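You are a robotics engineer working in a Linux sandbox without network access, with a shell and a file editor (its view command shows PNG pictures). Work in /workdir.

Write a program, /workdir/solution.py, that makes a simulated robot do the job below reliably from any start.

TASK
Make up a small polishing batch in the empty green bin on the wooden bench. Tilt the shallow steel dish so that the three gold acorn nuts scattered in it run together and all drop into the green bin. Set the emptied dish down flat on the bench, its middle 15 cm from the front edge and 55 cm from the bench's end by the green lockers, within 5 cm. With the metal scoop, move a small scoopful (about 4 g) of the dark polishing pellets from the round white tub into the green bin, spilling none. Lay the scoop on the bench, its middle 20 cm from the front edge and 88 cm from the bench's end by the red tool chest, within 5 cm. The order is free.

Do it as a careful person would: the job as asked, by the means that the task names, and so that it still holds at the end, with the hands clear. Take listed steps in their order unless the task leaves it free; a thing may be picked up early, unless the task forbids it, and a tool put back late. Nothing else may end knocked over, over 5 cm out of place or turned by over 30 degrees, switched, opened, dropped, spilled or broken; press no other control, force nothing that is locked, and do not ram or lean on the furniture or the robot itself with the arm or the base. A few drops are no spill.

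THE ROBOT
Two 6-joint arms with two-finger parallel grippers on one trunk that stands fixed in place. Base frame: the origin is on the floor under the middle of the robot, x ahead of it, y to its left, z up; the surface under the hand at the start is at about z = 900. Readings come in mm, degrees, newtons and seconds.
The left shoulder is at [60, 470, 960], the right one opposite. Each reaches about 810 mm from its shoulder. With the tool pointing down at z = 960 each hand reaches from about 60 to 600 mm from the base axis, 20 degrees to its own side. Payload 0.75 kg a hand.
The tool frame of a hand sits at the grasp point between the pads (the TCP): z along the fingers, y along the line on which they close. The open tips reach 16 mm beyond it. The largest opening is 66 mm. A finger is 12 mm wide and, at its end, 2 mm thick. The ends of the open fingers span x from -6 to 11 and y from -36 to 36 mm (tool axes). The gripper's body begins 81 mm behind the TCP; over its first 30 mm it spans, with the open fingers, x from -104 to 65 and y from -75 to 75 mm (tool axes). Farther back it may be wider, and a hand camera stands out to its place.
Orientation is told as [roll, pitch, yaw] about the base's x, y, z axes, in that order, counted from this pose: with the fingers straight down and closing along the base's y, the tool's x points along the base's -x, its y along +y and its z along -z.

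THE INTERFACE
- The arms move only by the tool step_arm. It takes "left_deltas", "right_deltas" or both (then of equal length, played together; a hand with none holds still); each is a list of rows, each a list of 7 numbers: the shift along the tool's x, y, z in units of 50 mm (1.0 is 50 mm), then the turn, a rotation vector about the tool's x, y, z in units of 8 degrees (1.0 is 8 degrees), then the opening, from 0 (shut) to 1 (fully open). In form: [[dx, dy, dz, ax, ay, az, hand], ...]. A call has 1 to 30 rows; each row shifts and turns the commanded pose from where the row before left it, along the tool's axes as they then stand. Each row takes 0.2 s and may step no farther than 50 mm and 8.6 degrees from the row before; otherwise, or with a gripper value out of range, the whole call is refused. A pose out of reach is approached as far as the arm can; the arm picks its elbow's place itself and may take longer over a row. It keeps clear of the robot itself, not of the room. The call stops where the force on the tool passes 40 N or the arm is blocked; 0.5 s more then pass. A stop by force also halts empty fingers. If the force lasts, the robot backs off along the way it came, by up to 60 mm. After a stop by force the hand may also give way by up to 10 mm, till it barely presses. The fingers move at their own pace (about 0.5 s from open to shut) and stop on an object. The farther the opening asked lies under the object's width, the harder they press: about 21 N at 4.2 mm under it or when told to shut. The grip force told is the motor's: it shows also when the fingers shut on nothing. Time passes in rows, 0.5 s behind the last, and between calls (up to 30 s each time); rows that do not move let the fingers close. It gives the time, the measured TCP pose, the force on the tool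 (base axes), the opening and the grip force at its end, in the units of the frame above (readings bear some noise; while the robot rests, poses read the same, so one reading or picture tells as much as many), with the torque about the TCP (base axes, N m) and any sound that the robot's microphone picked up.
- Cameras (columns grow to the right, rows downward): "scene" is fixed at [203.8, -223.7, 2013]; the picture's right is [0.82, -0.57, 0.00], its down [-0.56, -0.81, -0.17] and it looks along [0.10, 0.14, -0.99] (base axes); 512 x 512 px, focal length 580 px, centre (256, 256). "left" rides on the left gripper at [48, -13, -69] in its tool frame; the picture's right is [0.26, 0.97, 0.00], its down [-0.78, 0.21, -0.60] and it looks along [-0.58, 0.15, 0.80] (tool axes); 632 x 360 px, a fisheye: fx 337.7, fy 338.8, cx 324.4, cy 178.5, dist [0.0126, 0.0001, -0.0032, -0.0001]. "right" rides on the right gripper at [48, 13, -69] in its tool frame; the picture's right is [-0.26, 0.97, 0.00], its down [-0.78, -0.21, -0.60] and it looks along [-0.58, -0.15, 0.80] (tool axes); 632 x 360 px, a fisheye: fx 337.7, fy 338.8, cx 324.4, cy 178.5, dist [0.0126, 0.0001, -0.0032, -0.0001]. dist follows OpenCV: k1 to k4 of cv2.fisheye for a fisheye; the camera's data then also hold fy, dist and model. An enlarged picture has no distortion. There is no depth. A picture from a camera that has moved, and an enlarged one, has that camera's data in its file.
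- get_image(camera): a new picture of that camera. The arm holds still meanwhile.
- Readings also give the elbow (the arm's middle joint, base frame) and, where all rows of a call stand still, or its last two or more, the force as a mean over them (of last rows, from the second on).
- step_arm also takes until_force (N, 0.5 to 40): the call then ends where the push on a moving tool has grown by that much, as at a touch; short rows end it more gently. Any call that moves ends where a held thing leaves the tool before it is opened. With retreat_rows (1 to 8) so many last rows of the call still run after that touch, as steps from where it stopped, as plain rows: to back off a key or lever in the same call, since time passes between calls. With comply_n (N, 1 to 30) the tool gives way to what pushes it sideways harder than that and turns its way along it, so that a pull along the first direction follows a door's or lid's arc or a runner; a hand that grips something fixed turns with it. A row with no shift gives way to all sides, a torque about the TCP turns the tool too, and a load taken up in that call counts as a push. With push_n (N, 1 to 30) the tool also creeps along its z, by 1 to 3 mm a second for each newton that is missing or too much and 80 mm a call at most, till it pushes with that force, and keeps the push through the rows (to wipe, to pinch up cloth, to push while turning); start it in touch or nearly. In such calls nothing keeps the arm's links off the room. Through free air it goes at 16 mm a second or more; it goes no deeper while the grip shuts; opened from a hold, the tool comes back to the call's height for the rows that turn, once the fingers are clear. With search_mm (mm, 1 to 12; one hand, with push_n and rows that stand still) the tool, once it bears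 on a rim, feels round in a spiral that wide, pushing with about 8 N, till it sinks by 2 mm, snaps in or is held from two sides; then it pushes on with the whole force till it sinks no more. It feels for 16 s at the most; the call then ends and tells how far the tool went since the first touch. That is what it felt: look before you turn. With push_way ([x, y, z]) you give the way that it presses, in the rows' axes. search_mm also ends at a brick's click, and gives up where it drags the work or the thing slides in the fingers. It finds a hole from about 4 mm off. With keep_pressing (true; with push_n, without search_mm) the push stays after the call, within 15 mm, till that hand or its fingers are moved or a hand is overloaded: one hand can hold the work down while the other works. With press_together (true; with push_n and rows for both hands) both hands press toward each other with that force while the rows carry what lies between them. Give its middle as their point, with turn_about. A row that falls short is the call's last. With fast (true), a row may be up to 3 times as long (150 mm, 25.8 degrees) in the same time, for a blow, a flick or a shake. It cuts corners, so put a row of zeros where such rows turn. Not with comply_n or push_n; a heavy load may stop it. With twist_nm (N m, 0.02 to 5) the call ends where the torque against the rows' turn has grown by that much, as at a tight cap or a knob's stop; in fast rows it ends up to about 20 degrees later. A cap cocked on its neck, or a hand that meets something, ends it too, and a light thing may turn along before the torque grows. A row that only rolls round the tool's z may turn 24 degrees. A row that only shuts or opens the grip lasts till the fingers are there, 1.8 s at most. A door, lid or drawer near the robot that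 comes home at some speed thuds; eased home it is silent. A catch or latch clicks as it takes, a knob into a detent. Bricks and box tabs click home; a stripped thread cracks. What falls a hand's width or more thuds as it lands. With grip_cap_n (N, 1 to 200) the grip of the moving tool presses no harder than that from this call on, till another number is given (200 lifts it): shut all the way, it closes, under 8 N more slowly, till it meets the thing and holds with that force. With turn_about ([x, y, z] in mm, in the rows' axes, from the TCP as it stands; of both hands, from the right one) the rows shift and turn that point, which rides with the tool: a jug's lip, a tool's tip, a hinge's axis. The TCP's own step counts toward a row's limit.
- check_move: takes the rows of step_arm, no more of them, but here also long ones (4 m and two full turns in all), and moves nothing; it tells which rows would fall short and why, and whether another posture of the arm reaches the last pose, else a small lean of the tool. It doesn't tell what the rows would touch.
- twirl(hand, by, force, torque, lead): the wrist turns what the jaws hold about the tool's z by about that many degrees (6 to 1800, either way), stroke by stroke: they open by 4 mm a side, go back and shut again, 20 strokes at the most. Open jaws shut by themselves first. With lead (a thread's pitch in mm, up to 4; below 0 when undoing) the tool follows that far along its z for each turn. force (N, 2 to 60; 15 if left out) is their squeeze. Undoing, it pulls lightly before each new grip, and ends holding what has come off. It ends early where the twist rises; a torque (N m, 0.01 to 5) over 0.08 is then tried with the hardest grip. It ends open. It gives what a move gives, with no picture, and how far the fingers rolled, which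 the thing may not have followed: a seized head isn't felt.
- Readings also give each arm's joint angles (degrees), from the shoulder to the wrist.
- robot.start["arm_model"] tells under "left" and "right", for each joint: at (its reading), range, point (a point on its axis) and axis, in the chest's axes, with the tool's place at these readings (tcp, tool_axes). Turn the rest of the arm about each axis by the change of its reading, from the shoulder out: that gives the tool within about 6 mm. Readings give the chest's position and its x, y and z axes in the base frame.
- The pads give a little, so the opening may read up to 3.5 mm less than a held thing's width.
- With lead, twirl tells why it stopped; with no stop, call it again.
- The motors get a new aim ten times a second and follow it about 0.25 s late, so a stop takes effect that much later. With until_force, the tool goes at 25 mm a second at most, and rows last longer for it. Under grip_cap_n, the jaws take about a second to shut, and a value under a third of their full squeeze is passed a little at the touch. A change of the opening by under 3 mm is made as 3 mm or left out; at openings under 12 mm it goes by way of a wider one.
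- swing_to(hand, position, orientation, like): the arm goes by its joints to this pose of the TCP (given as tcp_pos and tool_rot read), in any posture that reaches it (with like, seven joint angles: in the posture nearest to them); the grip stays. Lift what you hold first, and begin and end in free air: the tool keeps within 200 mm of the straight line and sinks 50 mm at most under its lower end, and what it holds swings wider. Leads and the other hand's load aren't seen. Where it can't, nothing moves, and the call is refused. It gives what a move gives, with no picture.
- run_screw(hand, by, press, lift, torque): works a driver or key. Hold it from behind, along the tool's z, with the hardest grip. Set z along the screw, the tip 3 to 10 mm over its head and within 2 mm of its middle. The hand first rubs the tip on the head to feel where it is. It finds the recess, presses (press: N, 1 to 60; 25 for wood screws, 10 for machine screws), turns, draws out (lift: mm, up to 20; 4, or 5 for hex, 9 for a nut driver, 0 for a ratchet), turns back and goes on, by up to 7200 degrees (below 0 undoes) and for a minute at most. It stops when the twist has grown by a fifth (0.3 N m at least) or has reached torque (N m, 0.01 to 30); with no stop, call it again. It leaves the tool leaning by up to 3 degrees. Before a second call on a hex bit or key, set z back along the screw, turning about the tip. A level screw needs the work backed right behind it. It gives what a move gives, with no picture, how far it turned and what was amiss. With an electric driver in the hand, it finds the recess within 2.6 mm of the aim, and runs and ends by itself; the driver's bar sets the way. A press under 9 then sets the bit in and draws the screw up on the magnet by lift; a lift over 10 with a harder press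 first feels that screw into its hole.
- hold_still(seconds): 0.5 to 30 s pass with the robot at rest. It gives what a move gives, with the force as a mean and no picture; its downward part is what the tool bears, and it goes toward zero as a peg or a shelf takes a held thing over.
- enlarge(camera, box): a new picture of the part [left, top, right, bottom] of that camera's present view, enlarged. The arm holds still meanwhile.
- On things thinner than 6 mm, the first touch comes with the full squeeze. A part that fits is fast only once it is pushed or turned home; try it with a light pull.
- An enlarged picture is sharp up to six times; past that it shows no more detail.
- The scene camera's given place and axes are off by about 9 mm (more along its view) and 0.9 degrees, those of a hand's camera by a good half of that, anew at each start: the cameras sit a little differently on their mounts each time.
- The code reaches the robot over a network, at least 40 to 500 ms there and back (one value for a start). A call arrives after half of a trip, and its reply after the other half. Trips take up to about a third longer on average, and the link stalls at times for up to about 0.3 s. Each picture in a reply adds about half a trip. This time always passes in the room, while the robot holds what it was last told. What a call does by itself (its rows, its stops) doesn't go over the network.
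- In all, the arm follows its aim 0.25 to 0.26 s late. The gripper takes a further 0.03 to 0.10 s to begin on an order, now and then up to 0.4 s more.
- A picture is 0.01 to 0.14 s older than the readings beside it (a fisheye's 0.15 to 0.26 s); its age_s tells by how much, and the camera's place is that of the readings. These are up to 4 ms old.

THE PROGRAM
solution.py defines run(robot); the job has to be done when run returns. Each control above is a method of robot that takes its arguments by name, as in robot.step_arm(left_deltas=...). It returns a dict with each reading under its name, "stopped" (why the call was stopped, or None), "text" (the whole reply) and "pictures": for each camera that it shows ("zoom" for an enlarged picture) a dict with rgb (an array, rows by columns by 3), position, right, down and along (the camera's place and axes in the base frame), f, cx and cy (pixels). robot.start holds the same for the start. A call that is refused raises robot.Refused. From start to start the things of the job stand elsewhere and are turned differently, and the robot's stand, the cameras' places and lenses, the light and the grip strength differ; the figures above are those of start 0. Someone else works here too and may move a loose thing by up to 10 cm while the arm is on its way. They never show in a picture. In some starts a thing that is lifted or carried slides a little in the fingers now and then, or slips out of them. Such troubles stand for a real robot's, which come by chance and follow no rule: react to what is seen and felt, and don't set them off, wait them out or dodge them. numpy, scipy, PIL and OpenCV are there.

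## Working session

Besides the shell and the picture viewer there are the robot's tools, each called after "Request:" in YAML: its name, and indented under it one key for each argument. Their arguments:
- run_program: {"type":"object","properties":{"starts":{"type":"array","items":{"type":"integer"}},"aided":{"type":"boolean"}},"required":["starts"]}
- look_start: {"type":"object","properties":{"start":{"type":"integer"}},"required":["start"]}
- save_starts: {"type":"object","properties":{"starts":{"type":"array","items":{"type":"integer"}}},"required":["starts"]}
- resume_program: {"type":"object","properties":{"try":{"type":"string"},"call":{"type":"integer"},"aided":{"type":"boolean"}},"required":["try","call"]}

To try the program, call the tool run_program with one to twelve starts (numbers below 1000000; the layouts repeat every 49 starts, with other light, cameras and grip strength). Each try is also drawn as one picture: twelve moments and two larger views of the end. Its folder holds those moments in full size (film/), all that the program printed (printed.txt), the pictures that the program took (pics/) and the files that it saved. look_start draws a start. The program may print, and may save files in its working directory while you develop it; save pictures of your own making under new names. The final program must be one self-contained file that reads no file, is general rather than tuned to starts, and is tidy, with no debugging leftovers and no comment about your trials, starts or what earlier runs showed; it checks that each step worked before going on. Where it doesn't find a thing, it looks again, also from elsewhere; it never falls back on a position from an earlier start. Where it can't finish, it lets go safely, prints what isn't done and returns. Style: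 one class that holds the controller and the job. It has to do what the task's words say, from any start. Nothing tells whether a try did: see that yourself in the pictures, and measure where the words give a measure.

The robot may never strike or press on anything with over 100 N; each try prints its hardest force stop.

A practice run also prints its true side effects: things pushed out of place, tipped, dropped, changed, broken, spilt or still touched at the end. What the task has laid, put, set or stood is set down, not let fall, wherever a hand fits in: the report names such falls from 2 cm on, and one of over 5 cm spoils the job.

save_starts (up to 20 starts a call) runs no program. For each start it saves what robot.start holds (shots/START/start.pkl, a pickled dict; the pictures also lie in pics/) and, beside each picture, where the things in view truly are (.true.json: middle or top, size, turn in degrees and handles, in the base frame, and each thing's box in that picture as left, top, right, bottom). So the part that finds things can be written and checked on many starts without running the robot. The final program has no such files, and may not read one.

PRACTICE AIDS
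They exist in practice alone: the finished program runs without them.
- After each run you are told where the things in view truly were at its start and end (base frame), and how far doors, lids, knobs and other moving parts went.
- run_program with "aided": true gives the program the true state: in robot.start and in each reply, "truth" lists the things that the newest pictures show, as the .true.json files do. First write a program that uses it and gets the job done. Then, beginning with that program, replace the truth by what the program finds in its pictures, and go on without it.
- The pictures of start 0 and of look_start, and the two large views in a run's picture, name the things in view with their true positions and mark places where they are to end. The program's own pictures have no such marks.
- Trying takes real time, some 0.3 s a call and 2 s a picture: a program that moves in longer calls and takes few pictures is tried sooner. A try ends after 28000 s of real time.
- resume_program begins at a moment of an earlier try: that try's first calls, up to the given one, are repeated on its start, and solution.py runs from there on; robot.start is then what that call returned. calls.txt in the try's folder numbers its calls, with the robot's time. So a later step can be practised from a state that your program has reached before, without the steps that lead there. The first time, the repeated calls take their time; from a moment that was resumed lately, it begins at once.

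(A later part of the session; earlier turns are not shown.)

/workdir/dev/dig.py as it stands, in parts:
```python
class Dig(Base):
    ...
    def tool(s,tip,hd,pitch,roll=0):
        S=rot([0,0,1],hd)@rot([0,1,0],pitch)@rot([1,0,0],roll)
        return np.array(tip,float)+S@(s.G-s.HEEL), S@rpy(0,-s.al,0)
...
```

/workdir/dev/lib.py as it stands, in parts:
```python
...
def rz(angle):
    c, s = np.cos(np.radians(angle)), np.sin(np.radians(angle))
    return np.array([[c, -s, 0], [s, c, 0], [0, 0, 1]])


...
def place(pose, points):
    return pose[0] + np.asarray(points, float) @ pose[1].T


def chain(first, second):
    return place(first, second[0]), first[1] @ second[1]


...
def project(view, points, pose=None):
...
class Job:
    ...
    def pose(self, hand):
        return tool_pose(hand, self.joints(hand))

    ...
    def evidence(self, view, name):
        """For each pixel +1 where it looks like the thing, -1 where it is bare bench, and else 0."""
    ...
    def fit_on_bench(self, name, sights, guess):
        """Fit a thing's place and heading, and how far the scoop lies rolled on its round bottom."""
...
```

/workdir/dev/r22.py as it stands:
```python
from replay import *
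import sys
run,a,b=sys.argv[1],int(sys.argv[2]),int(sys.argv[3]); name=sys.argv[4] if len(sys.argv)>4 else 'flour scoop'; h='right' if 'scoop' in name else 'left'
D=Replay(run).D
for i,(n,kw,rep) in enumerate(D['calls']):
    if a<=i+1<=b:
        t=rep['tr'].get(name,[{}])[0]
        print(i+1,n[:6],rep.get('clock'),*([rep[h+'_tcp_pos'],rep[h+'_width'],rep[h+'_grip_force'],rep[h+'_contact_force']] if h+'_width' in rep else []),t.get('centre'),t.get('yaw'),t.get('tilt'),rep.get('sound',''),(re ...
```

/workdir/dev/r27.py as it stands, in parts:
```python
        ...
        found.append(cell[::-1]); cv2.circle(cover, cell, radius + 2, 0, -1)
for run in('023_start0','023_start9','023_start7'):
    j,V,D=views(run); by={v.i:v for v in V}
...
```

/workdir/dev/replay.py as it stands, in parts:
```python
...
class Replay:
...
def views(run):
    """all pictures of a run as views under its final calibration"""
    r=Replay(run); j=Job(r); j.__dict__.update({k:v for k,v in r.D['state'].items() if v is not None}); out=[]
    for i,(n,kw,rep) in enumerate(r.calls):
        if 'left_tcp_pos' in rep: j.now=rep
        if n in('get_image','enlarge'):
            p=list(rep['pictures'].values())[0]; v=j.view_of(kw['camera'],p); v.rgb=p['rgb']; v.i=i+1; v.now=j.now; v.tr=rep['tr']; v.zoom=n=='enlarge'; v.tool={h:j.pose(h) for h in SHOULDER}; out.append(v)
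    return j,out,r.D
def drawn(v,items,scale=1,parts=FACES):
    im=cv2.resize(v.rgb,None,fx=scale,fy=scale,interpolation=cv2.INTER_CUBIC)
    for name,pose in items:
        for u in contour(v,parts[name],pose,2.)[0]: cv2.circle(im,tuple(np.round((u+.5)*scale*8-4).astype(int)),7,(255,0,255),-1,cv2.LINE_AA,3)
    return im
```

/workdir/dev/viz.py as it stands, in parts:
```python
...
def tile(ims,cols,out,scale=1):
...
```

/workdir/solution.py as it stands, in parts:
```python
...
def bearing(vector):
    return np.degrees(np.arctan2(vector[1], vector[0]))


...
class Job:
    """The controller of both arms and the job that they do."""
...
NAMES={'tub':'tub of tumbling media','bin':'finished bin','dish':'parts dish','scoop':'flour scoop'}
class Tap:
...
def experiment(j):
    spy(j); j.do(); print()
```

```bash
cd /workdir/dev; cat > rp.py <<'E'
# replay a run with the run's own solution.py and trace finds: rp.py run from to
import sys,types,pickle,numpy as np,cv2
from replay import Replay,tile,drawn
run,a,b=sys.argv[1],int(sys.argv[2]),int(sys.argv[3]); show=[int(x) for x in sys.argv[4:]]
M=types.ModuleType('m'); exec(open(f'/workdir/runs/{run}/solution.py').read(),M.__dict__)
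r=Replay(run); j=M.Job(M.Tap(r)); j.marks=[]; ims=[]; M.print=lambda *x,**k:(print(r.i,*x) if a<=r.i<=b else None)
def truth(name):
    for c in r.calls[:r.i][::-1]:
        if M.NAMES[name] in c[2]['tr']: return c[2]['tr'][M.NAMES[name]][0]
f=j.fit_on_bench
def fit(name,sights,guess):
    p,c,d=f(name,sights,guess)
    if a<=r.i<=b:
        t=truth(name); print(r.i,name,[v.camera for v,_ in sights],p[0][:2].round(),round(M.bearing(p[1][:,0])),'true',t['centre'][:2],t['yaw'],round(c,2),round(d,2))
        if r.i in show:
            for v,e in sights: ims.extend([drawn(v,[(name,p)]),np.uint8(127+127*np.clip(e,-1,1))])
    return p,c,d
j.fit_on_bench=fit
g=M.agreement
class Done(BaseException): pass
old=r.__class__.__getattr__
def ga(s,n):
    if s.i>b: raise Done
    return old(s,n)
r.__class__.__getattr__=ga
try: M.experiment(j)
except Done: pass
if ims: tile(ims,min(len(ims),6),'m.png',.5)
E
python3 rp.py 029_start6 200 268 | cut -c1-130; python3 r22.py 029_start6 208 230 'finished bin' | cut -c1-140 | grep step
```

```text
201 dish nuts 3
202 bin ['scene'] [469.  80.] 0 true [470.0, 80.0] 90.0 0.98 0.01
208 dish ['scene', 'left'] [468. 256.] 0 true [470.0, 250.0] 0.0 0.78 0.06
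221 bin ['scene', 'right'] [474.  78.] -1 true [470.0, 80.0] 90.0 0.64 0.18
222 bin ['scene', 'right'] [473.  78.] -180 true [470.0, 80.0] 90.0 0.63 0.15
222 bin ['scene', 'right'] [491.  97.] 92 true [470.0, 80.0] 90.0 0.46 0.04
222 bin ['scene', 'right'] [449. 104.] 90 true [470.0, 80.0] 90.0 0.31 0.07
223 bin ['scene', 'right'] [491. 102.] 90 true [470.0, 80.0] 90.0 0.44 0.05
224 MOVED bin
229 bin ['scene', 'right'] [498. 102.] 90 true [470.0, 80.0] 90.0 0.39 0.3
230 bin ['scene', 'right'] [474.  78.] -180 true [470.0, 80.0] 90.0 0.66 0.16
230 bin ['scene', 'right'] [492.  97.] 91 true [470.0, 80.0] 90.0 0.54 0.14
230 bin ['scene', 'right'] [474. 124.] 0 true [470.0, 80.0] 90.0 0.4 0.33
231 bin ['scene', 'right'] [474.  78.] 179 true [470.0, 80.0] 90.0 0.67 0.2
231 the bin is not where it was; starting afresh
240 #240
243 dish ['scene'] [482. 363.] 21 true [485.0, 355.0] 21.0 0.85 0.08
246 dish ['left'] [483. 356.] 20 true [485.0, 355.0] 21.0 0.72 0.05
249 dish nuts 3
250 bin ['scene'] [491. 102.] 90 true [470.0, 80.0] 90.0 0.6 0.38
251 bin ['scene'] [469.  78.] 0 true [470.0, 80.0] 90.0 0.83 0.01
251 bin ['scene'] [498.  78.] -1 true [470.0, 80.0] 90.0 0.64 0.3
251 bin ['scene'] [446. 104.] 90 true [470.0, 80.0] 90.0 0.6 0.39
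252 bin ['scene'] [469.  80.] 0 true [470.0, 80.0] 90.0 0.98 0.01
258 dish ['scene', 'left'] [485. 359.] 20 true [485.0, 355.0] 21.0 0.72 0.27
259 dish ['scene', 'left'] [488. 358.] 21 true [485.0, 355.0] 21.0 0.52 0.29
259 dish ['scene', 'left'] [707. -87.] 91 true [485.0, 355.0] 21.0 0.53 0.09
259 dish ['scene', 'left'] [706. -16.] 90 true [485.0, 355.0] 21.0 0.52 0.07
260 dish ['scene', 'left'] [709. -15.] 90 true [485.0, 355.0] 21.0 0.52 0.09
260 the dish has been moved; starting afresh
264 #264
267 dish ['scene'] [699. -15.] 90 true [485.0, 355.0] 21.0 0.44 0.08
209 step_a 374.2 [469.0, 319.4, 955.4] 22.6 0.0 [1.0, -2.4, 7.6] [470.0, 80.0, 930.0] 90.0 0  
210 step_a 375.6 [468.0, 315.1, 926.6] 22.6 0.0 [1.3, -0.7, 6.3] [470.0, 80.0, 930.0] 90.0 0  
211 step_a 376.4 [468.7, 318.5, 924.3] 22.6 0.0 [5.3, -5.6, 2.0] [470.0, 80.0, 930.0] 90.0 0  
212 step_a 377.2 [467.9, 315.1, 927.1] 22.6 0.1 [12.8, -5.1, -4.0] [470.0, 80.0, 930.0] 90.0 0  
213 step_a 377.9 [467.9, 321.6, 925.7] 22.6 0.1 [-0.7, 0.5, -6.8] [470.0, 80.0, 930.0] 90.0 0  
214 step_a 379.1 [468.4, 322.4, 926.0] 2.2 28.2 [1.1, -0.8, -0.9] [470.0, 80.0, 930.0] 90.0 0  
215 step_a 380.3 [467.7, 314.4, 939.0] 2.4 28.3 [1.2, 1.3, -12.2] [470.0, 80.0, 930.0] 90.0 0  
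216 step_a 381.7 [469.5, 323.0, 1025.5] 2.4 27.8 [1.7, -0.8, -12.7] [470.0, 80.0, 930.0] 90.0 0  
217 step_a 383.4 [477.2, 247.9, 1029.1] 2.4 27.6 [-10.0, 11.2, -7.2] [470.0, 80.0, 930.0] 90.0 0  
225 step_a 386.1 [500.3, 271.0, 1024.0] 2.4 28.0 [-12.5, 8.7, -5.2] [470.0, 80.0, 930.0] 90.0 0  
```

```bash
cd /workdir/dev; python3 rp.py 029_start6 200 268 208 221 258 >/dev/null
```

```text
(no output)
```

View /workdir/dev/m.png

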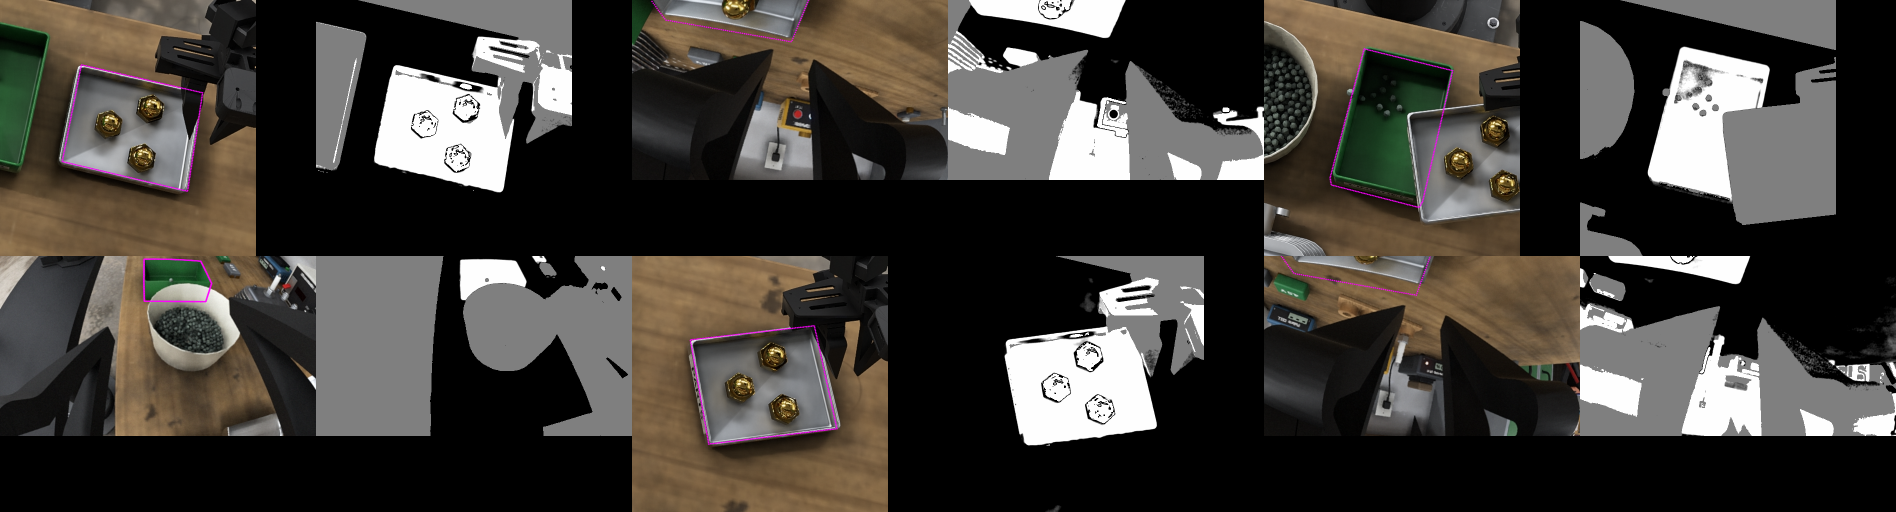

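```bash
cd /workdir/dev; cat > fit_data.py <<'E'
# store zoomed scene views + hand views with truth, per run, for fit tests
from replay import *
import sys,glob,os,gc
NM={'tub':'tub of tumbling media','bin':'finished bin','dish':'parts dish','scoop':'flour scoop'}
def tpose(name,t):
    yaw=t['yaw']+90*(name=='bin')
    if name=='scoop': yaw=bearing(np.array(t['centre'])-t['handles'][0])
    return np.array([*t['centre'][:2],900.]),rz(yaw)
if __name__=='__main__':
  for run in sys.argv[1:]:
    j,V,D=views(run); j.held={}; tr={}
    for v in V[:60]: tr={**v.tr,**tr}
    j.things={k:tpose(k,tr[n][0]) for k,n in NM.items()}; out=[]
    for name in('bin','dish'):
        tp=j.things[name]
        v=next(v for v in V if v.i>25 and v.camera=='scene' and v.zoom and np.linalg.norm(project(v,tp[0])-256)<40)
        p,c,d=j.fit_on_bench(name,[(v,j.evidence(v,name))],tp); s=(tp[0]-v.pose[0]); s=s[:2]/-s[2]
        out+=[name,(s*100).round().astype(int),(p[0]-tp[0])[:2],'%.2f %.2f'%(c,d)]
    print(run,*out); del j,V,D; gc.collect()
E
python3 fit_data.py 029_start6 029_start7 029_start16 029_start24 029_start33 026_start0 026_start9 022_start11 022_start13 021_start39 021_start32 020_start14; python3 - <<'E'
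from fit_data import *
j,V,D=views('029_start6'); v=[v for v in V if v.i==243][0]; tp=tpose('dish',v.tr['parts dish'][0]); a=drawn(v,[('dish',tp)],2)[250:780,200:830]
v=[v for v in V if v.i==246][0]; b=drawn(v,[('dish',tp)],1.5)[230:760,160:800]
v=[v for v in V if v.i==202][0]; c=drawn(v,[('bin',tpose('bin',v.tr['finished bin'][0]))],1.5)[120:650,130:650]
tile([a,b,c],3,'m.png',.9)
E
```

```text
029_start6 bin [-20  -1] [-1.  0.] 0.99 0.00 dish [-20  14] [-1.9  5.3] 0.92 0.04
029_start7 bin [  0 -13] [2.2 1.7] 0.99 0.00 dish [0 2] [1.9 1.7] 0.81 0.07
029_start16 bin [  7 -13] [-5.8 -3.7] 0.99 0.00 dish [10  0] [-4.8 -1.2] 0.95 0.01
029_start24 bin [-22   8] [-3.6  1.6] 0.80 0.08 dish [-18  22] [-3.   1.5] 0.89 0.05
029_start33 bin [21  2] [2.5 0.9] 0.99 0.01 dish [21 16] [1.9 3.4] 0.96 0.01
026_start0 bin [15 23] [-1.4 -1.5] 0.82 0.01 dish [15 38] [-0.5 -2.4] 0.92 0.04
026_start9 bin [-17   5] [-5.6 -2.2] 0.88 0.00 dish [-13  19] [-6.2 -0.1] 0.85 0.13
022_start11 bin [2 8] [-1.3 -1.6] 0.97 0.00 dish [ 7 23] [-0.9 -1.2] 0.94 0.03
022_start13 bin [-5 23] [ 4.6 -1.3] 0.90 0.01 dish [-5 36] [4.9 0.9] 0.85 0.10
021_start39 bin [17 15] [-5.1  1.6] 0.99 0.00 dish [17 30] [-5.5  3.9] 0.96 0.01
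021_start32 bin [ -5 -29] [0.8 4.2] 0.99 0.01 dish [ -5 -13] [-1.1  4.2] 0.83 0.07
020_start14 bin [-16  12] [-7.8 -3.1] 0.92 0.01 dish [-15  27] [-6.9 -3.1] 0.82 0.13
```

View /workdir/dev/m.png

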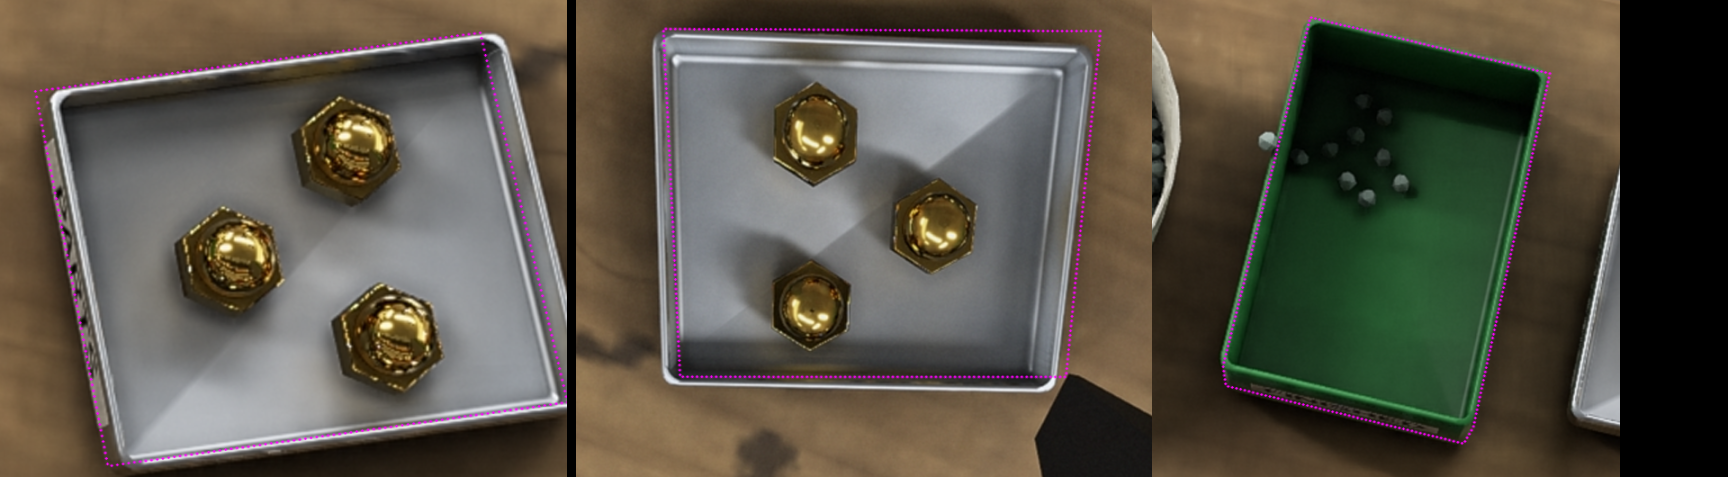

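```bash
cd /workdir/dev; python3 - <<'E'
from replay import *
ims=[]
for run in('023_start9','023_start7'):
    j,V,D=views(run); by={v.i:v for v in V}; M=[(n,i) for n,i in D['marks'] if n[0].isdigit()]
    for n,i in [M[k] for k in(0,6,8,10,14)]:
        v=by[i]; im=np.uint8(255*(v.rgb/255.)**.7); s=chain(v.tool['right'],D['state']['held']['scoop'])
        P=place(s,[[109.5,37*np.sin(a),39-37*np.cos(a)] for a in np.linspace(-1.6,1.6,30)]+[[109.5,y,40] for y in np.linspace(-37,37,20)])
        for u in project(v,P): cv2.circle(im,tuple(int(a) for a in u),1,(255,0,255),-1)
        im=im[100:500,90:540].copy(); cv2.putText(im,n,(5,25),0,.9,(255,255,0),2); ims.append(im)
tile(ims,5,'m.png',.84)
E
```

```text
(no output)
```

View /workdir/dev/m.png

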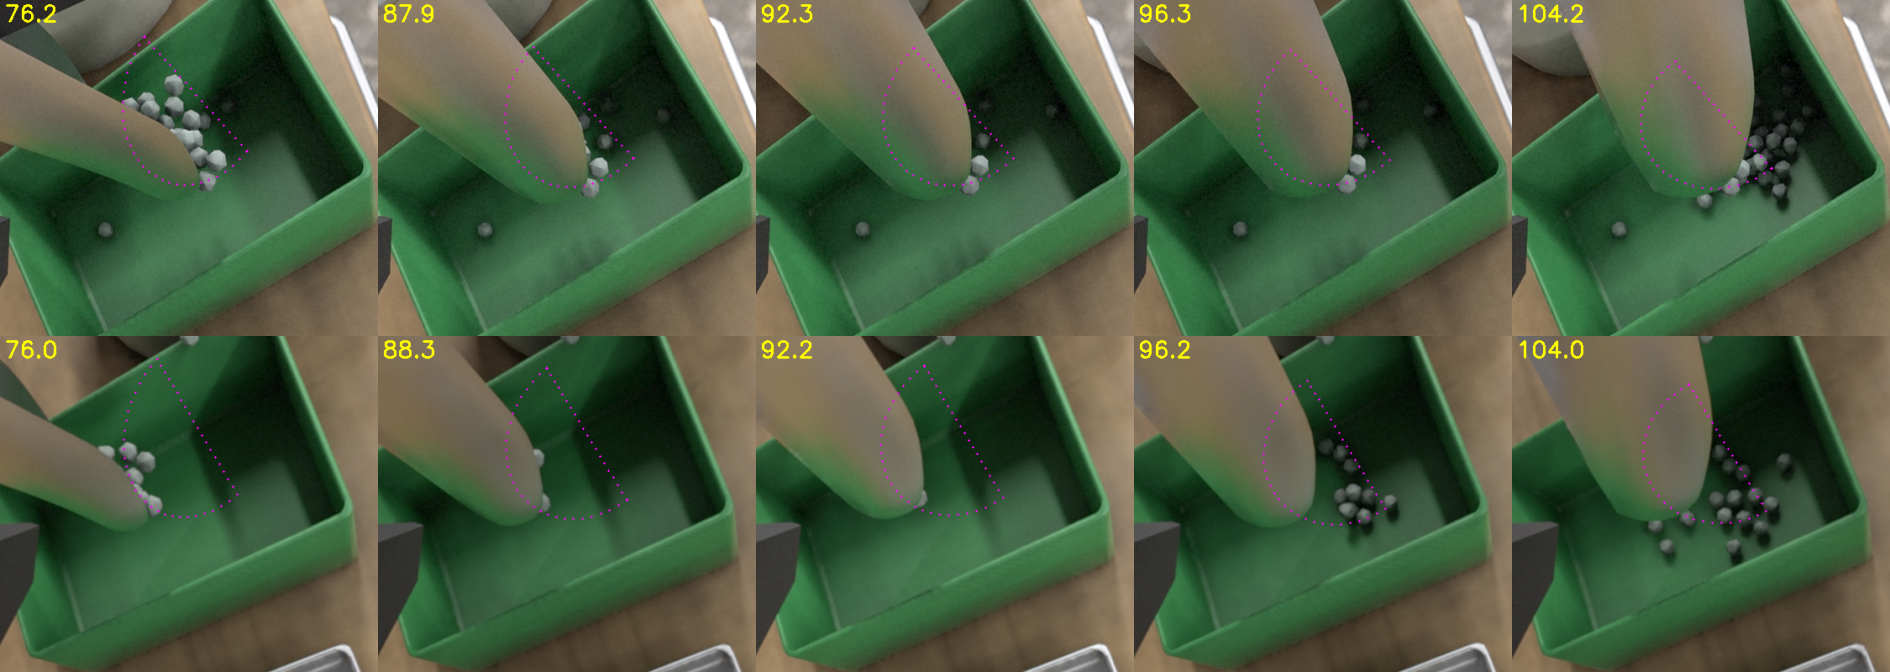

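```bash
cd /workdir/src; ls -la; wc -l *.py; cat build.sh; cat a_geom.py
```

```text
total 92
drwxr-xr-x 3 agent agent  4096 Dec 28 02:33 .
drwxr-xr-x 9 agent agent  4096 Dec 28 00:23 ..
-rw-r--r-- 1 agent agent  5224 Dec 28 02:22 a_geom.py
-rw-r--r-- 1 agent agent  3668 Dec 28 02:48 a_shapes.py
-rw-r--r-- 1 agent agent 12370 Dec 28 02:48 b_vision.py
-rwxr-xr-x 1 agent agent   179 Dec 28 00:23 build.sh
-rw-r--r-- 1 agent agent 15181 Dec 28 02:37 c_core.py
-rw-r--r-- 1 agent agent  8457 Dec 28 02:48 c_pick.py
-rw-r--r-- 1 agent agent  5500 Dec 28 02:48 c_work.py
-rw-r--r-- 1 agent agent  1340 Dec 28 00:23 harness.py
drwxr-xr-x 2 agent agent  4096 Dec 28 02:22 old
-rw-r--r-- 1 agent agent   739 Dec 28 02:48 x10.py
-rw-r--r-- 1 agent agent  1117 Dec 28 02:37 x11.py
  125 a_geom.py
   71 a_shapes.py
  260 b_vision.py
  286 c_core.py
  167 c_pick.py
  105 c_work.py
   24 harness.py
   17 x10.py
   17 x11.py
 1072 total
#!/bin/bash
cd /workdir/src; cat a_geom.py a_shapes.py b_vision.py c_*.py > ../dev/lib.py
cat ../dev/lib.py harness.py "$@" > ../solution.py; python3 -m py_compile ../solution.py
"""Make up a polishing batch: a scoopful of pellets and three nuts go into the green bin.

The cameras and the arms' joints are first calibrated against the grain of the bench top. Things are
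then found by fitting their outlines to the pictures, and are looked at again before each contact.
Lengths are in mm and angles in degrees; a pose is a pair (position, rotation matrix) in the base frame.
"""
from itertools import product
from types import SimpleNamespace

import cv2
import numpy as np
from scipy.optimize import least_squares, minimize
from scipy.spatial.transform import Rotation

BENCH, CLUTTER_TOP = 900.0, 1040.0
UP = np.array([0.0, 0.0, 1.0])
DOWN = np.diag([-1.0, 1.0, -1.0])  # the tool pointing straight down

# The arms. Joint values are (yaw, shoulder, elbow, roll, pitch, twist); postures are the right arm's.
SHOULDER = {"left": np.array([60.0, 470.0, 960.0]), "right": np.array([60.0, -470.0, 960.0])}
MIRROR = {"left": np.array([-1, 1, 1, -1, 1, -1]), "right": np.ones(6)}
UPPER_ARM, FOREARM, HAND, CRANK = 305.9, 300.0, 200.0, 11.3
JOINT_LOW = np.array([-170, -100, 10, -170, 12, -170])
JOINT_HIGH = np.array([170, 68, 165, 170, 124, 170])
FRICTION_LOW = np.array([-0.25, -1.2, -0.6, -0.3, -0.5, -0.25])  # how far each joint trails its aim
FRICTION_HIGH = np.array([0.25, 0.35, 0.6, 0.3, 0.5, 0.25])
PARKED = np.array([-55, -30, 85, 0, 110, 0])
CALIBRATION_POSTURES = np.array([[-15, -10, 100, 35, 95, -35], [55, -15, 105, -50, 90, -115],
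                                 [45, -10, 90, -45, 95, 10], [50, -5, 92, -20, 95, 110],
                                 [-35, -40, 120, 40, 80, 115], [-20, 22, 60, 55, 115, 95]])
END_POSTURE = {"left": np.array([-10, -3, 64, -16, 113, 65]), "right": np.array([-42, 10, 48, -18, 98, 32])}
GRIPPER = np.array([[x, y, z] for x in (-104, -50, 0, 65) for y in (-28, 28) for z in (-81, -125)]
                   + [[x, y, z] for x in (-30, 35) for y in (-55, 55) for z in (-81, -111)]
                   + [[x, y, z] for x in (-40, 40) for y in (-40, 40) for z in (-160, -230)], float)

# A flat map of the bench's front part.
CELL = 2.0
MAP = np.stack(np.meshgrid(np.arange(150, 850, CELL), np.arange(-800, 800, CELL), [BENCH], indexing="ij"),
               -1)[:, :, 0]


def spin(vector):
    return Rotation.from_rotvec(np.radians(vector)).as_matrix()


def spin_of(rotation):
    return np.degrees(Rotation.from_matrix(rotation).as_rotvec())


def rx(angle):
    c, s = np.cos(np.radians(angle)), np.sin(np.radians(angle))
    return np.array([[1, 0, 0], [0, c, -s], [0, s, c]])


def ry(angle):
    c, s = np.cos(np.radians(angle)), np.sin(np.radians(angle))
    return np.array([[c, 0, s], [0, 1, 0], [-s, 0, c]])


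def rz(angle):
    c, s = np.cos(np.radians(angle)), np.sin(np.radians(angle))
    return np.array([[c, -s, 0], [s, c, 0], [0, 0, 1]])


def bearing(vector):
    return np.degrees(np.arctan2(vector[1], vector[0]))


def place(pose, points):
    return pose[0] + np.asarray(points, float) @ pose[1].T


def chain(first, second):
    return place(first, second[0]), first[1] @ second[1]


def inverse(pose):
    return -pose[1].T @ pose[0], pose[1].T


def shifted(pose, shift):
    return pose[0] + shift, pose[1]


def tool_pose(hand, q):
    upper, fore = rz(q[0]) @ ry(q[1] + CRANK), rz(q[0]) @ ry(q[1] + q[2])
    tool = fore @ rz(q[3]) @ ry(q[4]) @ rz(q[5])
    return SHOULDER[hand] + UPPER_ARM * upper[:, 2] + FOREARM * fore[:, 2] + HAND * tool[:, 2], tool


def joints_for(hand, pose):
    wrist = pose[0] - HAND * pose[1][:, 2] - SHOULDER[hand]
    span = np.clip(np.linalg.norm(wrist), 20, UPPER_ARM + FOREARM - 0.01)
    lean = np.arctan2(np.hypot(*wrist[:2]), wrist[2])
    upper = np.degrees(lean - np.arccos((UPPER_ARM ** 2 + span ** 2 - FOREARM ** 2) / (2 * UPPER_ARM * span)))
    fore = np.degrees(lean + np.arccos((FOREARM ** 2 + span ** 2 - UPPER_ARM ** 2) / (2 * FOREARM * span)))
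    m = (rz(bearing(wrist)) @ ry(fore)).T @ pose[1]
    return np.array([bearing(wrist), upper - CRANK, fore - upper + CRANK, bearing(m[:, 2]),
                     np.degrees(np.arccos(np.clip(m[2, 2], -1, 1))), bearing(m[2, :2] * [-1, 1])])


def sweep(start, goal, step=6.0):
    return np.linspace(start, goal, 2 + int(np.abs(goal - start).max() / step))[1:]


def between(poses, step=30.0, swing=6.0):
    """The poses after the first, filled in so that no step is longer or turns farther than given."""
    path = []
    for (p0, r0), (p1, r1) in zip(poses, poses[1:]):
        turn = spin_of(r0.T @ r1)
        count = int(np.ceil(max(np.linalg.norm(p1 - p0) / step, np.linalg.norm(turn) / swing, 1)))
        path += [(p0 + (p1 - p0) * k / count, r0 @ spin(turn * k / count)) for k in range(1, count + 1)]
    return path


def ease(hand, poses):
    """How far the arm stays from its joints' limits and its full length along a way; below zero it falls short."""
    poses = poses[:1] + between(poses, 40, 12)
    q = np.array([joints_for(hand, pose) for pose in poses])
    if len(q) > 1 and np.abs(np.diff(q, axis=0)).max() > 90:
        return -90.0
    span = max(np.linalg.norm(p - HAND * r[:, 2] - SHOULDER[hand]) for p, r in poses)
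    return min((q - JOINT_LOW).min(), (JOINT_HIGH - q).min(), UPPER_ARM + FOREARM - span)
```

```bash
cd /workdir/src; cat a_shapes.py
```

```text
def box(length, width, height):
    along = np.linspace(-0.5, 0.5, 7)
    ring = [(a, b) for a in along for b in along if 0.5 in (abs(a), abs(b))]
    return np.array([[a * length, b * width, z] for a, b in ring for z in (0, height)])


def cone(foot, rim, height):
    return np.array([rz(a) @ [r, 0, z] for a in range(0, 360, 10) for r, z in ((foot, 0), (rim, height))])


def trough(*sections):
    """Points on arcs across the x axis, each given as (x, half the width, height of its ends)."""
    across = np.linspace(-1, 1, 13)
    return np.array([[x, width * np.sin(1.3 * a) / np.sin(1.3), 2 + (height - 2) * (1 - np.cos(1.3 * a)) / 0.73]
                     for x, width, height in sections for a in across])


def rod(height, *sections):
    return np.array([[x, 0, height] + rx(a) @ [0, 0, r] for x, r in sections for a in range(0, 360, 30)])


# The things as convex parts; each has its origin on the bench under its middle, the scoop its nose at +x.
BOWL = trough((-23, 36, 33), (53, 37.5, 33), (70, 37.5, 28), (85, 35, 23), (97, 29, 16), (105, 20, 10), (109.5, 8, 5))
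HANDLE = rod(25, (-109.5, 3), (-105, 8.3), (-95, 10), (-75, 8.7), (-45, 7), (-23, 6))
SHAPES = {"tub": [cone(74, 84, 80)], "bin": [box(160, 110, 60)], "dish": [box(120, 150, 25)], "scoop": [BOWL, HANDLE]}
# Steel walls mirror the bench, so only what lies within their rim is sure to look like steel.
FACES = {**SHAPES, "dish": [box(120, 150, 25)[1::2]],
         "scoop": [np.vstack([BOWL[::13], BOWL[12::13], BOWL[-13:]]), HANDLE]}
SYMMETRY = {"tub": 1, "bin": 180, "dish": 180, "scoop": 360}

NOSE, SCOOP_AXIS, LIP = np.array([109.0, 0.0, 0.0]), np.array([0.0, 0.0, 37.0]), np.array([-60.0, -75.0, 25.0])

HAND_FOR, OTHER = {"scoop": "right", "dish": "left"}, {"right": "left", "left": "right"}
OPENING = 0.35
BEYOND_FINGERS = np.array([0.05, -0.3, 0.95])  # a line of sight in a hand camera's axes
ENOUGH_PELLETS = 7  # a pellet weighs 0.47 g


def gap(name, first, second):
    """About how far apart two poses on the bench put the ends of a thing."""
    turn = (bearing(first[1][:, 0]) - bearing(second[1][:, 0]) + SYMMETRY[name] / 2) % SYMMETRY[name] - SYMMETRY[name] / 2
    return np.linalg.norm(place(first, SCOOP_AXIS) - place(second, SCOOP_AXIS)) + abs(turn)


def scoop_grasp(side, turn, lean=0, skew=0):
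    """The tool pinching the bowl's flat back wall beside the handle, where the scoop cannot droop."""
    return np.array([-22.0, side * (18 + 0.2 * lean), 32 - 0.15 * lean]), rx(-side * lean) @ rz(turn + skew) @ DOWN


def dish_grasp(along, lean):
    """The tool pinching the dish's left wall."""
    return np.array([along, 74.0, 23.5]), ry(-lean) @ DOWN


DIGGING_GRASPS = [scoop_grasp(side, -90, lean) for side in (-1, 1) for lean in (0, 12)]
SHIFTING_GRASPS = [scoop_grasp(side, 90, lean) for side in (-1, 1) for lean in (0, 12)]
DISH_GRASPS = [dish_grasp(along, lean) for along in (0, -15, 15, -30, 30) for lean in (40, 30)]


def scoop_way(middle, heading, stations):
    """The scoop's poses with its nose at stations (ahead, height, pitch); a positive pitch has the nose down."""
    turns = [rz(heading) @ ry(pitch) for *_, pitch in stations]
    return [(middle + rz(heading) @ [ahead, 0, height] - turn @ NOSE, turn)
            for (ahead, height, _), turn in zip(stations, turns)]


def dish_way(middle, heading, stations):
    """The dish's poses with its pouring corner at stations (ahead, height, tilt)."""
    turns = [rz(heading - tilt / 5.5) @ ry(tilt) @ rz(120) for *_, tilt in stations]
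    return [(middle + rz(heading - tilt / 5.5) @ [ahead, 0, height] - turn @ LIP, turn)
            for (ahead, height, tilt), turn in zip(stations, turns)]
```

```bash
cd /workdir/src; cat b_vision.py
```

```text
def lens(view, angle):
    return angle * (1 + np.polyval([*view.dist[::-1], 0], angle * angle))


def project(view, points, pose=None):
    position, rotation = pose or view.pose
    d = (np.asarray(points, float) - position) @ rotation
    off_axis = np.hypot(d[..., 0], d[..., 1]) + 1e-9
    if view.dist is None:
        scale = 1 / np.maximum(d[..., 2], 1e-3)
    else:
        scale = lens(view, np.arctan2(off_axis, d[..., 2])) / off_axis
    return np.clip(view.centre + view.focal * d[..., :2] * scale[..., None], -3000, 3000)


def rays(view, pixels):
    """Directions in the camera's own axes."""
    m = (np.asarray(pixels, float) - view.centre) / view.focal
    radius = np.linalg.norm(m, axis=-1, keepdims=True) + 1e-9
    angle = np.arctan(radius)
    if view.dist is not None:
        for _ in range(6):
            angle = angle + radius - lens(view, angle)
    return np.concatenate([m / radius * np.sin(angle), np.cos(angle)], -1)


def landing(pose, directions, height=BENCH):
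    d = directions @ pose[1].T
    return pose[0] + d * (height - pose[0][2]) / np.minimum(d[..., 2:], -1e-3)


def sample(view, image, points, pose=None):
    pixels = project(view, points, pose).astype(np.float32).reshape(-1, np.shape(points)[-2], 2)
    return cv2.remap(image.astype(np.float32), pixels, None, cv2.INTER_LINEAR).reshape(np.shape(points)[:-1])


def nudged(pose, change):
    return pose[0] + change[:3], spin(change[3:]) @ pose[1]


def blur(image, sigma):
    return cv2.GaussianBlur(image.astype(np.float32), (0, 0), sigma)


def tones(rgb):
    """Warmth, greenness and lightness of each pixel, on a logarithmic scale."""
    red, green, blue = np.log(blur(rgb, 0.8) + 6).transpose(2, 0, 1)
    return np.dstack([red - blue, green - (red + blue) / 2, (red + green + blue) / 3])


def wood_tone(tone):
    """The commonest brown among the pixels."""
    brown = tone[(np.abs(tone - [0.8, 0.05, 4.7]) < [0.45, 0.12, 0.9]).all(-1)]
    if len(brown) < 500:
        raise RuntimeError("a camera does not see the bench")
    middle = np.median(brown, 0)
    return np.median(brown[(np.abs(brown - middle) < [0.15, 0.07, 0.6]).all(-1)], 0)


def is_wood(view):
    warm, green, light = view.tone.transpose(2, 0, 1)
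    return (np.abs(warm) < 0.2) & (np.abs(green) < 0.07) & (light > -0.9) & (light < 0.5)


def grain(view, pose):
    """The wood's pattern as the view shows it on the map, and where it shows it."""
    wood = cv2.morphologyEx(is_wood(view).astype(np.uint8), cv2.MORPH_CLOSE, np.ones((3, 3)))
    wood = cv2.erode(wood, np.ones((7, 7)), borderValue=0)
    d = MAP - pose[0]
    reach = np.linalg.norm(d, axis=2)
    sharp = (reach ** 2 < -3.5 * d[..., 2] * view.focal[0]) & (d @ pose[1][:, 2] > 0.3 * reach)
    seen = ((sample(view, wood, MAP, pose) > 0.99) & sharp).astype(np.float32)
    light = sample(view, view.tone[..., 2], MAP, pose) * seen
    fine, coarse = (blur(light, sigma) / (blur(seen, sigma) + 1e-4) for sigma in (1.2, 6))
    return np.tanh((fine - coarse) / 0.06) * seen, seen


def match_grain(view, pose, reference, reach, half=22):
    """Pairs of rays of the view and the points of the reference map that show the same grain."""
    def correlate(area, patch):
        return cv2.matchTemplate(area, patch, cv2.TM_CCORR)

    pattern, seen = grain(view, pose)
    n = int(reach / CELL)
    known_pattern, known = (np.pad(image, n) for image in reference)
    here, there = [], []
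    for i in range(0, len(MAP) - 2 * half, half):
        for j in range(0, MAP.shape[1] - 2 * half, half):
            box = np.s_[i:i + 2 * half, j:j + 2 * half]
            wide = np.s_[i:i + 2 * (half + n), j:j + 2 * (half + n)]
            patch, mask = pattern[box], seen[box]
            if mask.mean() < 0.5:
                continue
            power = correlate(known_pattern[wide] ** 2, mask) * correlate(known[wide], patch ** 2)
            shared = np.minimum(1, correlate(known[wide], mask) / (0.4 * mask.size))
            score = correlate(known_pattern[wide], patch) / np.sqrt(np.maximum(power, 1e-3)) * shared
            k, l = np.unravel_index(score.argmax(), score.shape)
            if score[k, l] > 0.5 and 0 < min(k, l) and max(k, l) < 2 * n:
                peak = [0.5 * (a - c) / (a - 2 * b + c - 1e-9)
                        for a, b, c in (score[k - 1:k + 2, l], score[k, l - 1:l + 2])]
                here.append(MAP[box][mask > 0].mean(0))
                there.append(here[-1] + CELL * np.array([k - n + peak[0], l - n + peak[1], 0]))
    return (np.reshape(here, (-1, 3)) - pose[0]) @ pose[1], np.reshape(there, (-1, 3))


def register(view, reference):
    """Those matches of a hand's view with the map that agree on one place of its camera."""
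    def misses(change):
        return (landing(nudged(view.pose, change), directions) - points)[:, :2]

    change, leeway = np.zeros(6), np.array([20, 20, 20, 4, 4, 4])
    for reach, scatter in ((80, 6), (20, 2), (8, 1)):
        directions, points = match_grain(view, nudged(view.pose, change), reference, reach)
        if len(points) < 8:
            return directions[:0], points[:0]
        for scale in (4 * scatter, scatter):
            change = least_squares(lambda x: np.append(misses(x), x / leeway), change, loss="cauchy",
                                   f_scale=scale, x_scale=leeway).x
    good = np.linalg.norm(misses(change), axis=1) < 2.5
    good &= good.mean() > 0.6 and good.sum() >= 8
    return directions[good], points[good]


def ground_at(x, y):
    return np.stack(np.meshgrid(x, y, [BENCH], indexing="ij"), -1)[:, :, 0]


def fill(shape, outlines):
    mask = np.zeros(shape[:2], np.uint8)
    for outline in outlines:
        cv2.fillConvexPoly(mask, cv2.convexHull(np.round(outline * 16).astype(np.int32)), 1, cv2.LINE_8, 4)
    return mask


def silhouette(view, name, pose):
    return fill(view.tone.shape, [project(view, place(pose, part)) for part in SHAPES[name]])


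def contour(view, parts, pose, spacing=4.0):
    """Pixels along the outline of some convex parts in a view, with their outward normals one mm long."""
    hulls = [cv2.convexHull(project(view, place(pose, part)).astype(np.float32))[:, 0] for part in parts]
    pixels_per_mm = view.focal[0] / np.linalg.norm(pose[0] - view.pose[0])
    points, normals = [], []
    for hull in hulls:
        sides = np.roll(hull, -1, 0) - hull
        lengths = np.linalg.norm(sides, axis=1) + 1e-9
        ends = np.cumsum(lengths)
        along = np.linspace(0, ends[-1], 1 + int(ends[-1] / (spacing * pixels_per_mm)), endpoint=False)
        k = np.searchsorted(ends, along, side="right")
        points.append(hull[k] + sides[k] * (1 - (ends[k] - along) / lengths[k])[:, None])
        normals.append(sides[k, ::-1] * [1, -1] / lengths[k, None] * pixels_per_mm)
    points, normals = np.concatenate(points), np.concatenate(normals)
    outer = np.ones(len(points), bool)
    for hull in hulls if len(hulls) > 1 else []:
        sides, offsets = np.roll(hull, -1, 0) - hull, (points + normals)[:, None] - hull
        outer &= (sides[:, 0] * offsets[..., 1] - sides[:, 1] * offsets[..., 0] < 0).any(1)
    return points[outer], normals[outer]


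def flanks(view, evidence, name, pose, depths):
    """The evidence just inside the outline of a thing's face, and just outside that of its body."""
    sides = []
    for parts, sign in ((FACES[name], -1), (SHAPES[name], 1)):
        points, normals = contour(view, parts, pose)
        pixels = points[:, None] + sign * normals[:, None] * np.array(depths)[:, None]
        sides.append(cv2.remap(evidence, pixels.astype(np.float32), None, cv2.INTER_LINEAR).mean(1))
    return sides


def fit_outline(name, sights, pose_of, steps, leeway=None):
    """Vary a thing's pose till its outline parts it best from its ground in all (view, evidence) pairs.

    Gives the pose and the shares of the outline that the pictures confirm and that they deny.
    """
    def cost(x, depths):
        sides = [flanks(*sight, name, pose_of(x), depths) for sight in sights]
        doubt = 0 if leeway is None else 0.02 * np.sum((x / leeway) ** 2)
        return sum(outside.mean() - inside.mean() for inside, outside in sides) + doubt

    x = np.zeros(len(steps))
    for depths, size in (([2, 5, 9, 14], 1.0), ([0.7, 1.5, 3, 5], 0.4), ([0.5, 1, 2], 0.15)):
        simplex = x + np.vstack([0 * x, np.diag(steps)]) * size
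        x = minimize(cost, x, args=(depths,), method="Nelder-Mead",
                     options=dict(initial_simplex=simplex, xatol=0.3 * size, fatol=0.01)).x
    return (pose_of(x), *agreement(name, sights, pose_of(x)))


def agreement(name, sights, pose):
    sides = [flanks(*sight, name, pose, [4, 6]) for sight in sights]
    confirmed = [min(np.mean(inside > 0.3), np.mean(outside < -0.3)) for inside, outside in sides]
    denied = [np.mean(inside < -0.3) for inside, _ in sides]
    return max(confirmed), max(denied)


def candidates(name, sights, count=3):
    """The likeliest poses of a thing anywhere on the map."""
    height = max(part[:, 2].max() for part in SHAPES[name]) / 2
    ground = (MAP + height * UP)[::2, ::2]
    evidence = np.clip(sum(sample(view, image, ground) for view, image in sights), -1, 3)
    headings = np.arange(0, SYMMETRY[name], 8)
    scores = []
    for heading in headings:
        body = fill((71, 71), [(part @ rz(heading).T)[:, 1::-1] / (2 * CELL) + 35 for part in SHAPES[name]])
        rim = cv2.dilate(body, np.ones((9, 9))) - body
        scores.append(cv2.filter2D(evidence, -1, body / body.sum() - rim / rim.sum(),
                                   borderType=cv2.BORDER_CONSTANT))
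    best, turned = np.max(scores, 0), np.argmax(scores, 0)
    poses = []
    for _ in range(count):
        cell = np.unravel_index(best.argmax(), best.shape)
        poses.append((ground[cell] - height * UP, rz(headings[turned[cell]])))
        best[np.linalg.norm(ground - ground[cell], axis=2) < 50] = -9
    return poses


def edge_along(found, seen, coordinates, width):
    """Where along the first axis the share of found among the seen cells rises, or None without a clear rise."""
    found, seen = (np.convolve(cells.sum(1), np.ones(width), "valid") for cells in (found * seen, seen))
    share = np.where(seen > 10 * width, found / np.maximum(seen, 1), np.nan)
    rise = np.nan_to_num(share[width:] - share[:-width])
    k = rise.argmax()
    return coordinates[k + width - 1:k + width + 1].mean() if rise[k] > 0.4 else None


def disc(radius):
    return cv2.getStructuringElement(cv2.MORPH_ELLIPSE, (2 * radius + 1,) * 2)


def floor_of(name, height):
    """A grid with cells of half a mm across the bin or the dish, in its own frame."""
    length, width, _ = SHAPES[name][0].max(0) - 1
    return ground_at(np.arange(-length, length, 0.5), np.arange(-width, width, 0.5)) + (height - BENCH) * UP


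def pellets_in(view, pose):
    """Where pellets lie on the bin's floor: each is a round spot, greyer and lighter than its ground."""
    grid = floor_of("bin", 7)
    red, green, blue = (blur(sample(view, view.rgb[..., k], place(pose, grid)), 1.3) for k in range(3))
    rest = (red + blue) / 2
    grey = (rest - np.percentile(rest / (green + 1), 20) * green) / (green + 2)
    grey, spot = (cv2.morphologyEx(image, cv2.MORPH_OPEN, disc(4)) for image in (grey, grey + np.log(rest + 2) / 4))
    (xx, xy), (_, yy) = map(np.gradient, np.gradient(blur(spot, 3)))
    roundness = -100 * ((xx + yy) / 2 + np.hypot((xx - yy) / 2, xy))
    covered = blur(green - rest, 2) < 0.65 * np.median(green - rest)
    return grid[(roundness == cv2.dilate(roundness, disc(10))) & (roundness > 0.3) & (blur(grey, 2) > 0.15) & covered]


def nuts_in(view, name, pose):
    """Where nuts lie in the bin or the dish; they mirror their surroundings, but with little blue."""
    grid, found = floor_of(name, 18), []
    red, blue = (blur(sample(view, view.rgb[..., k], place(pose, grid)), 1.5) for k in (0, 2))
    warm = np.log((red + 4) / (blue + 4))
    gold = cv2.morphologyEx((warm > np.median(warm) + 0.45).astype(np.float32), cv2.MORPH_CLOSE, disc(6))
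    while True:
        share = cv2.filter2D(gold, -1, disc(28) / disc(28).sum(), borderType=cv2.BORDER_CONSTANT)
        _, best, _, cell = cv2.minMaxLoc(share)
        if best < 0.4:
            return np.reshape(found, (-1, 3))
        found.append(grid[cell[::-1]])
        cv2.circle(gold, cell, 38, 0, -1)
```

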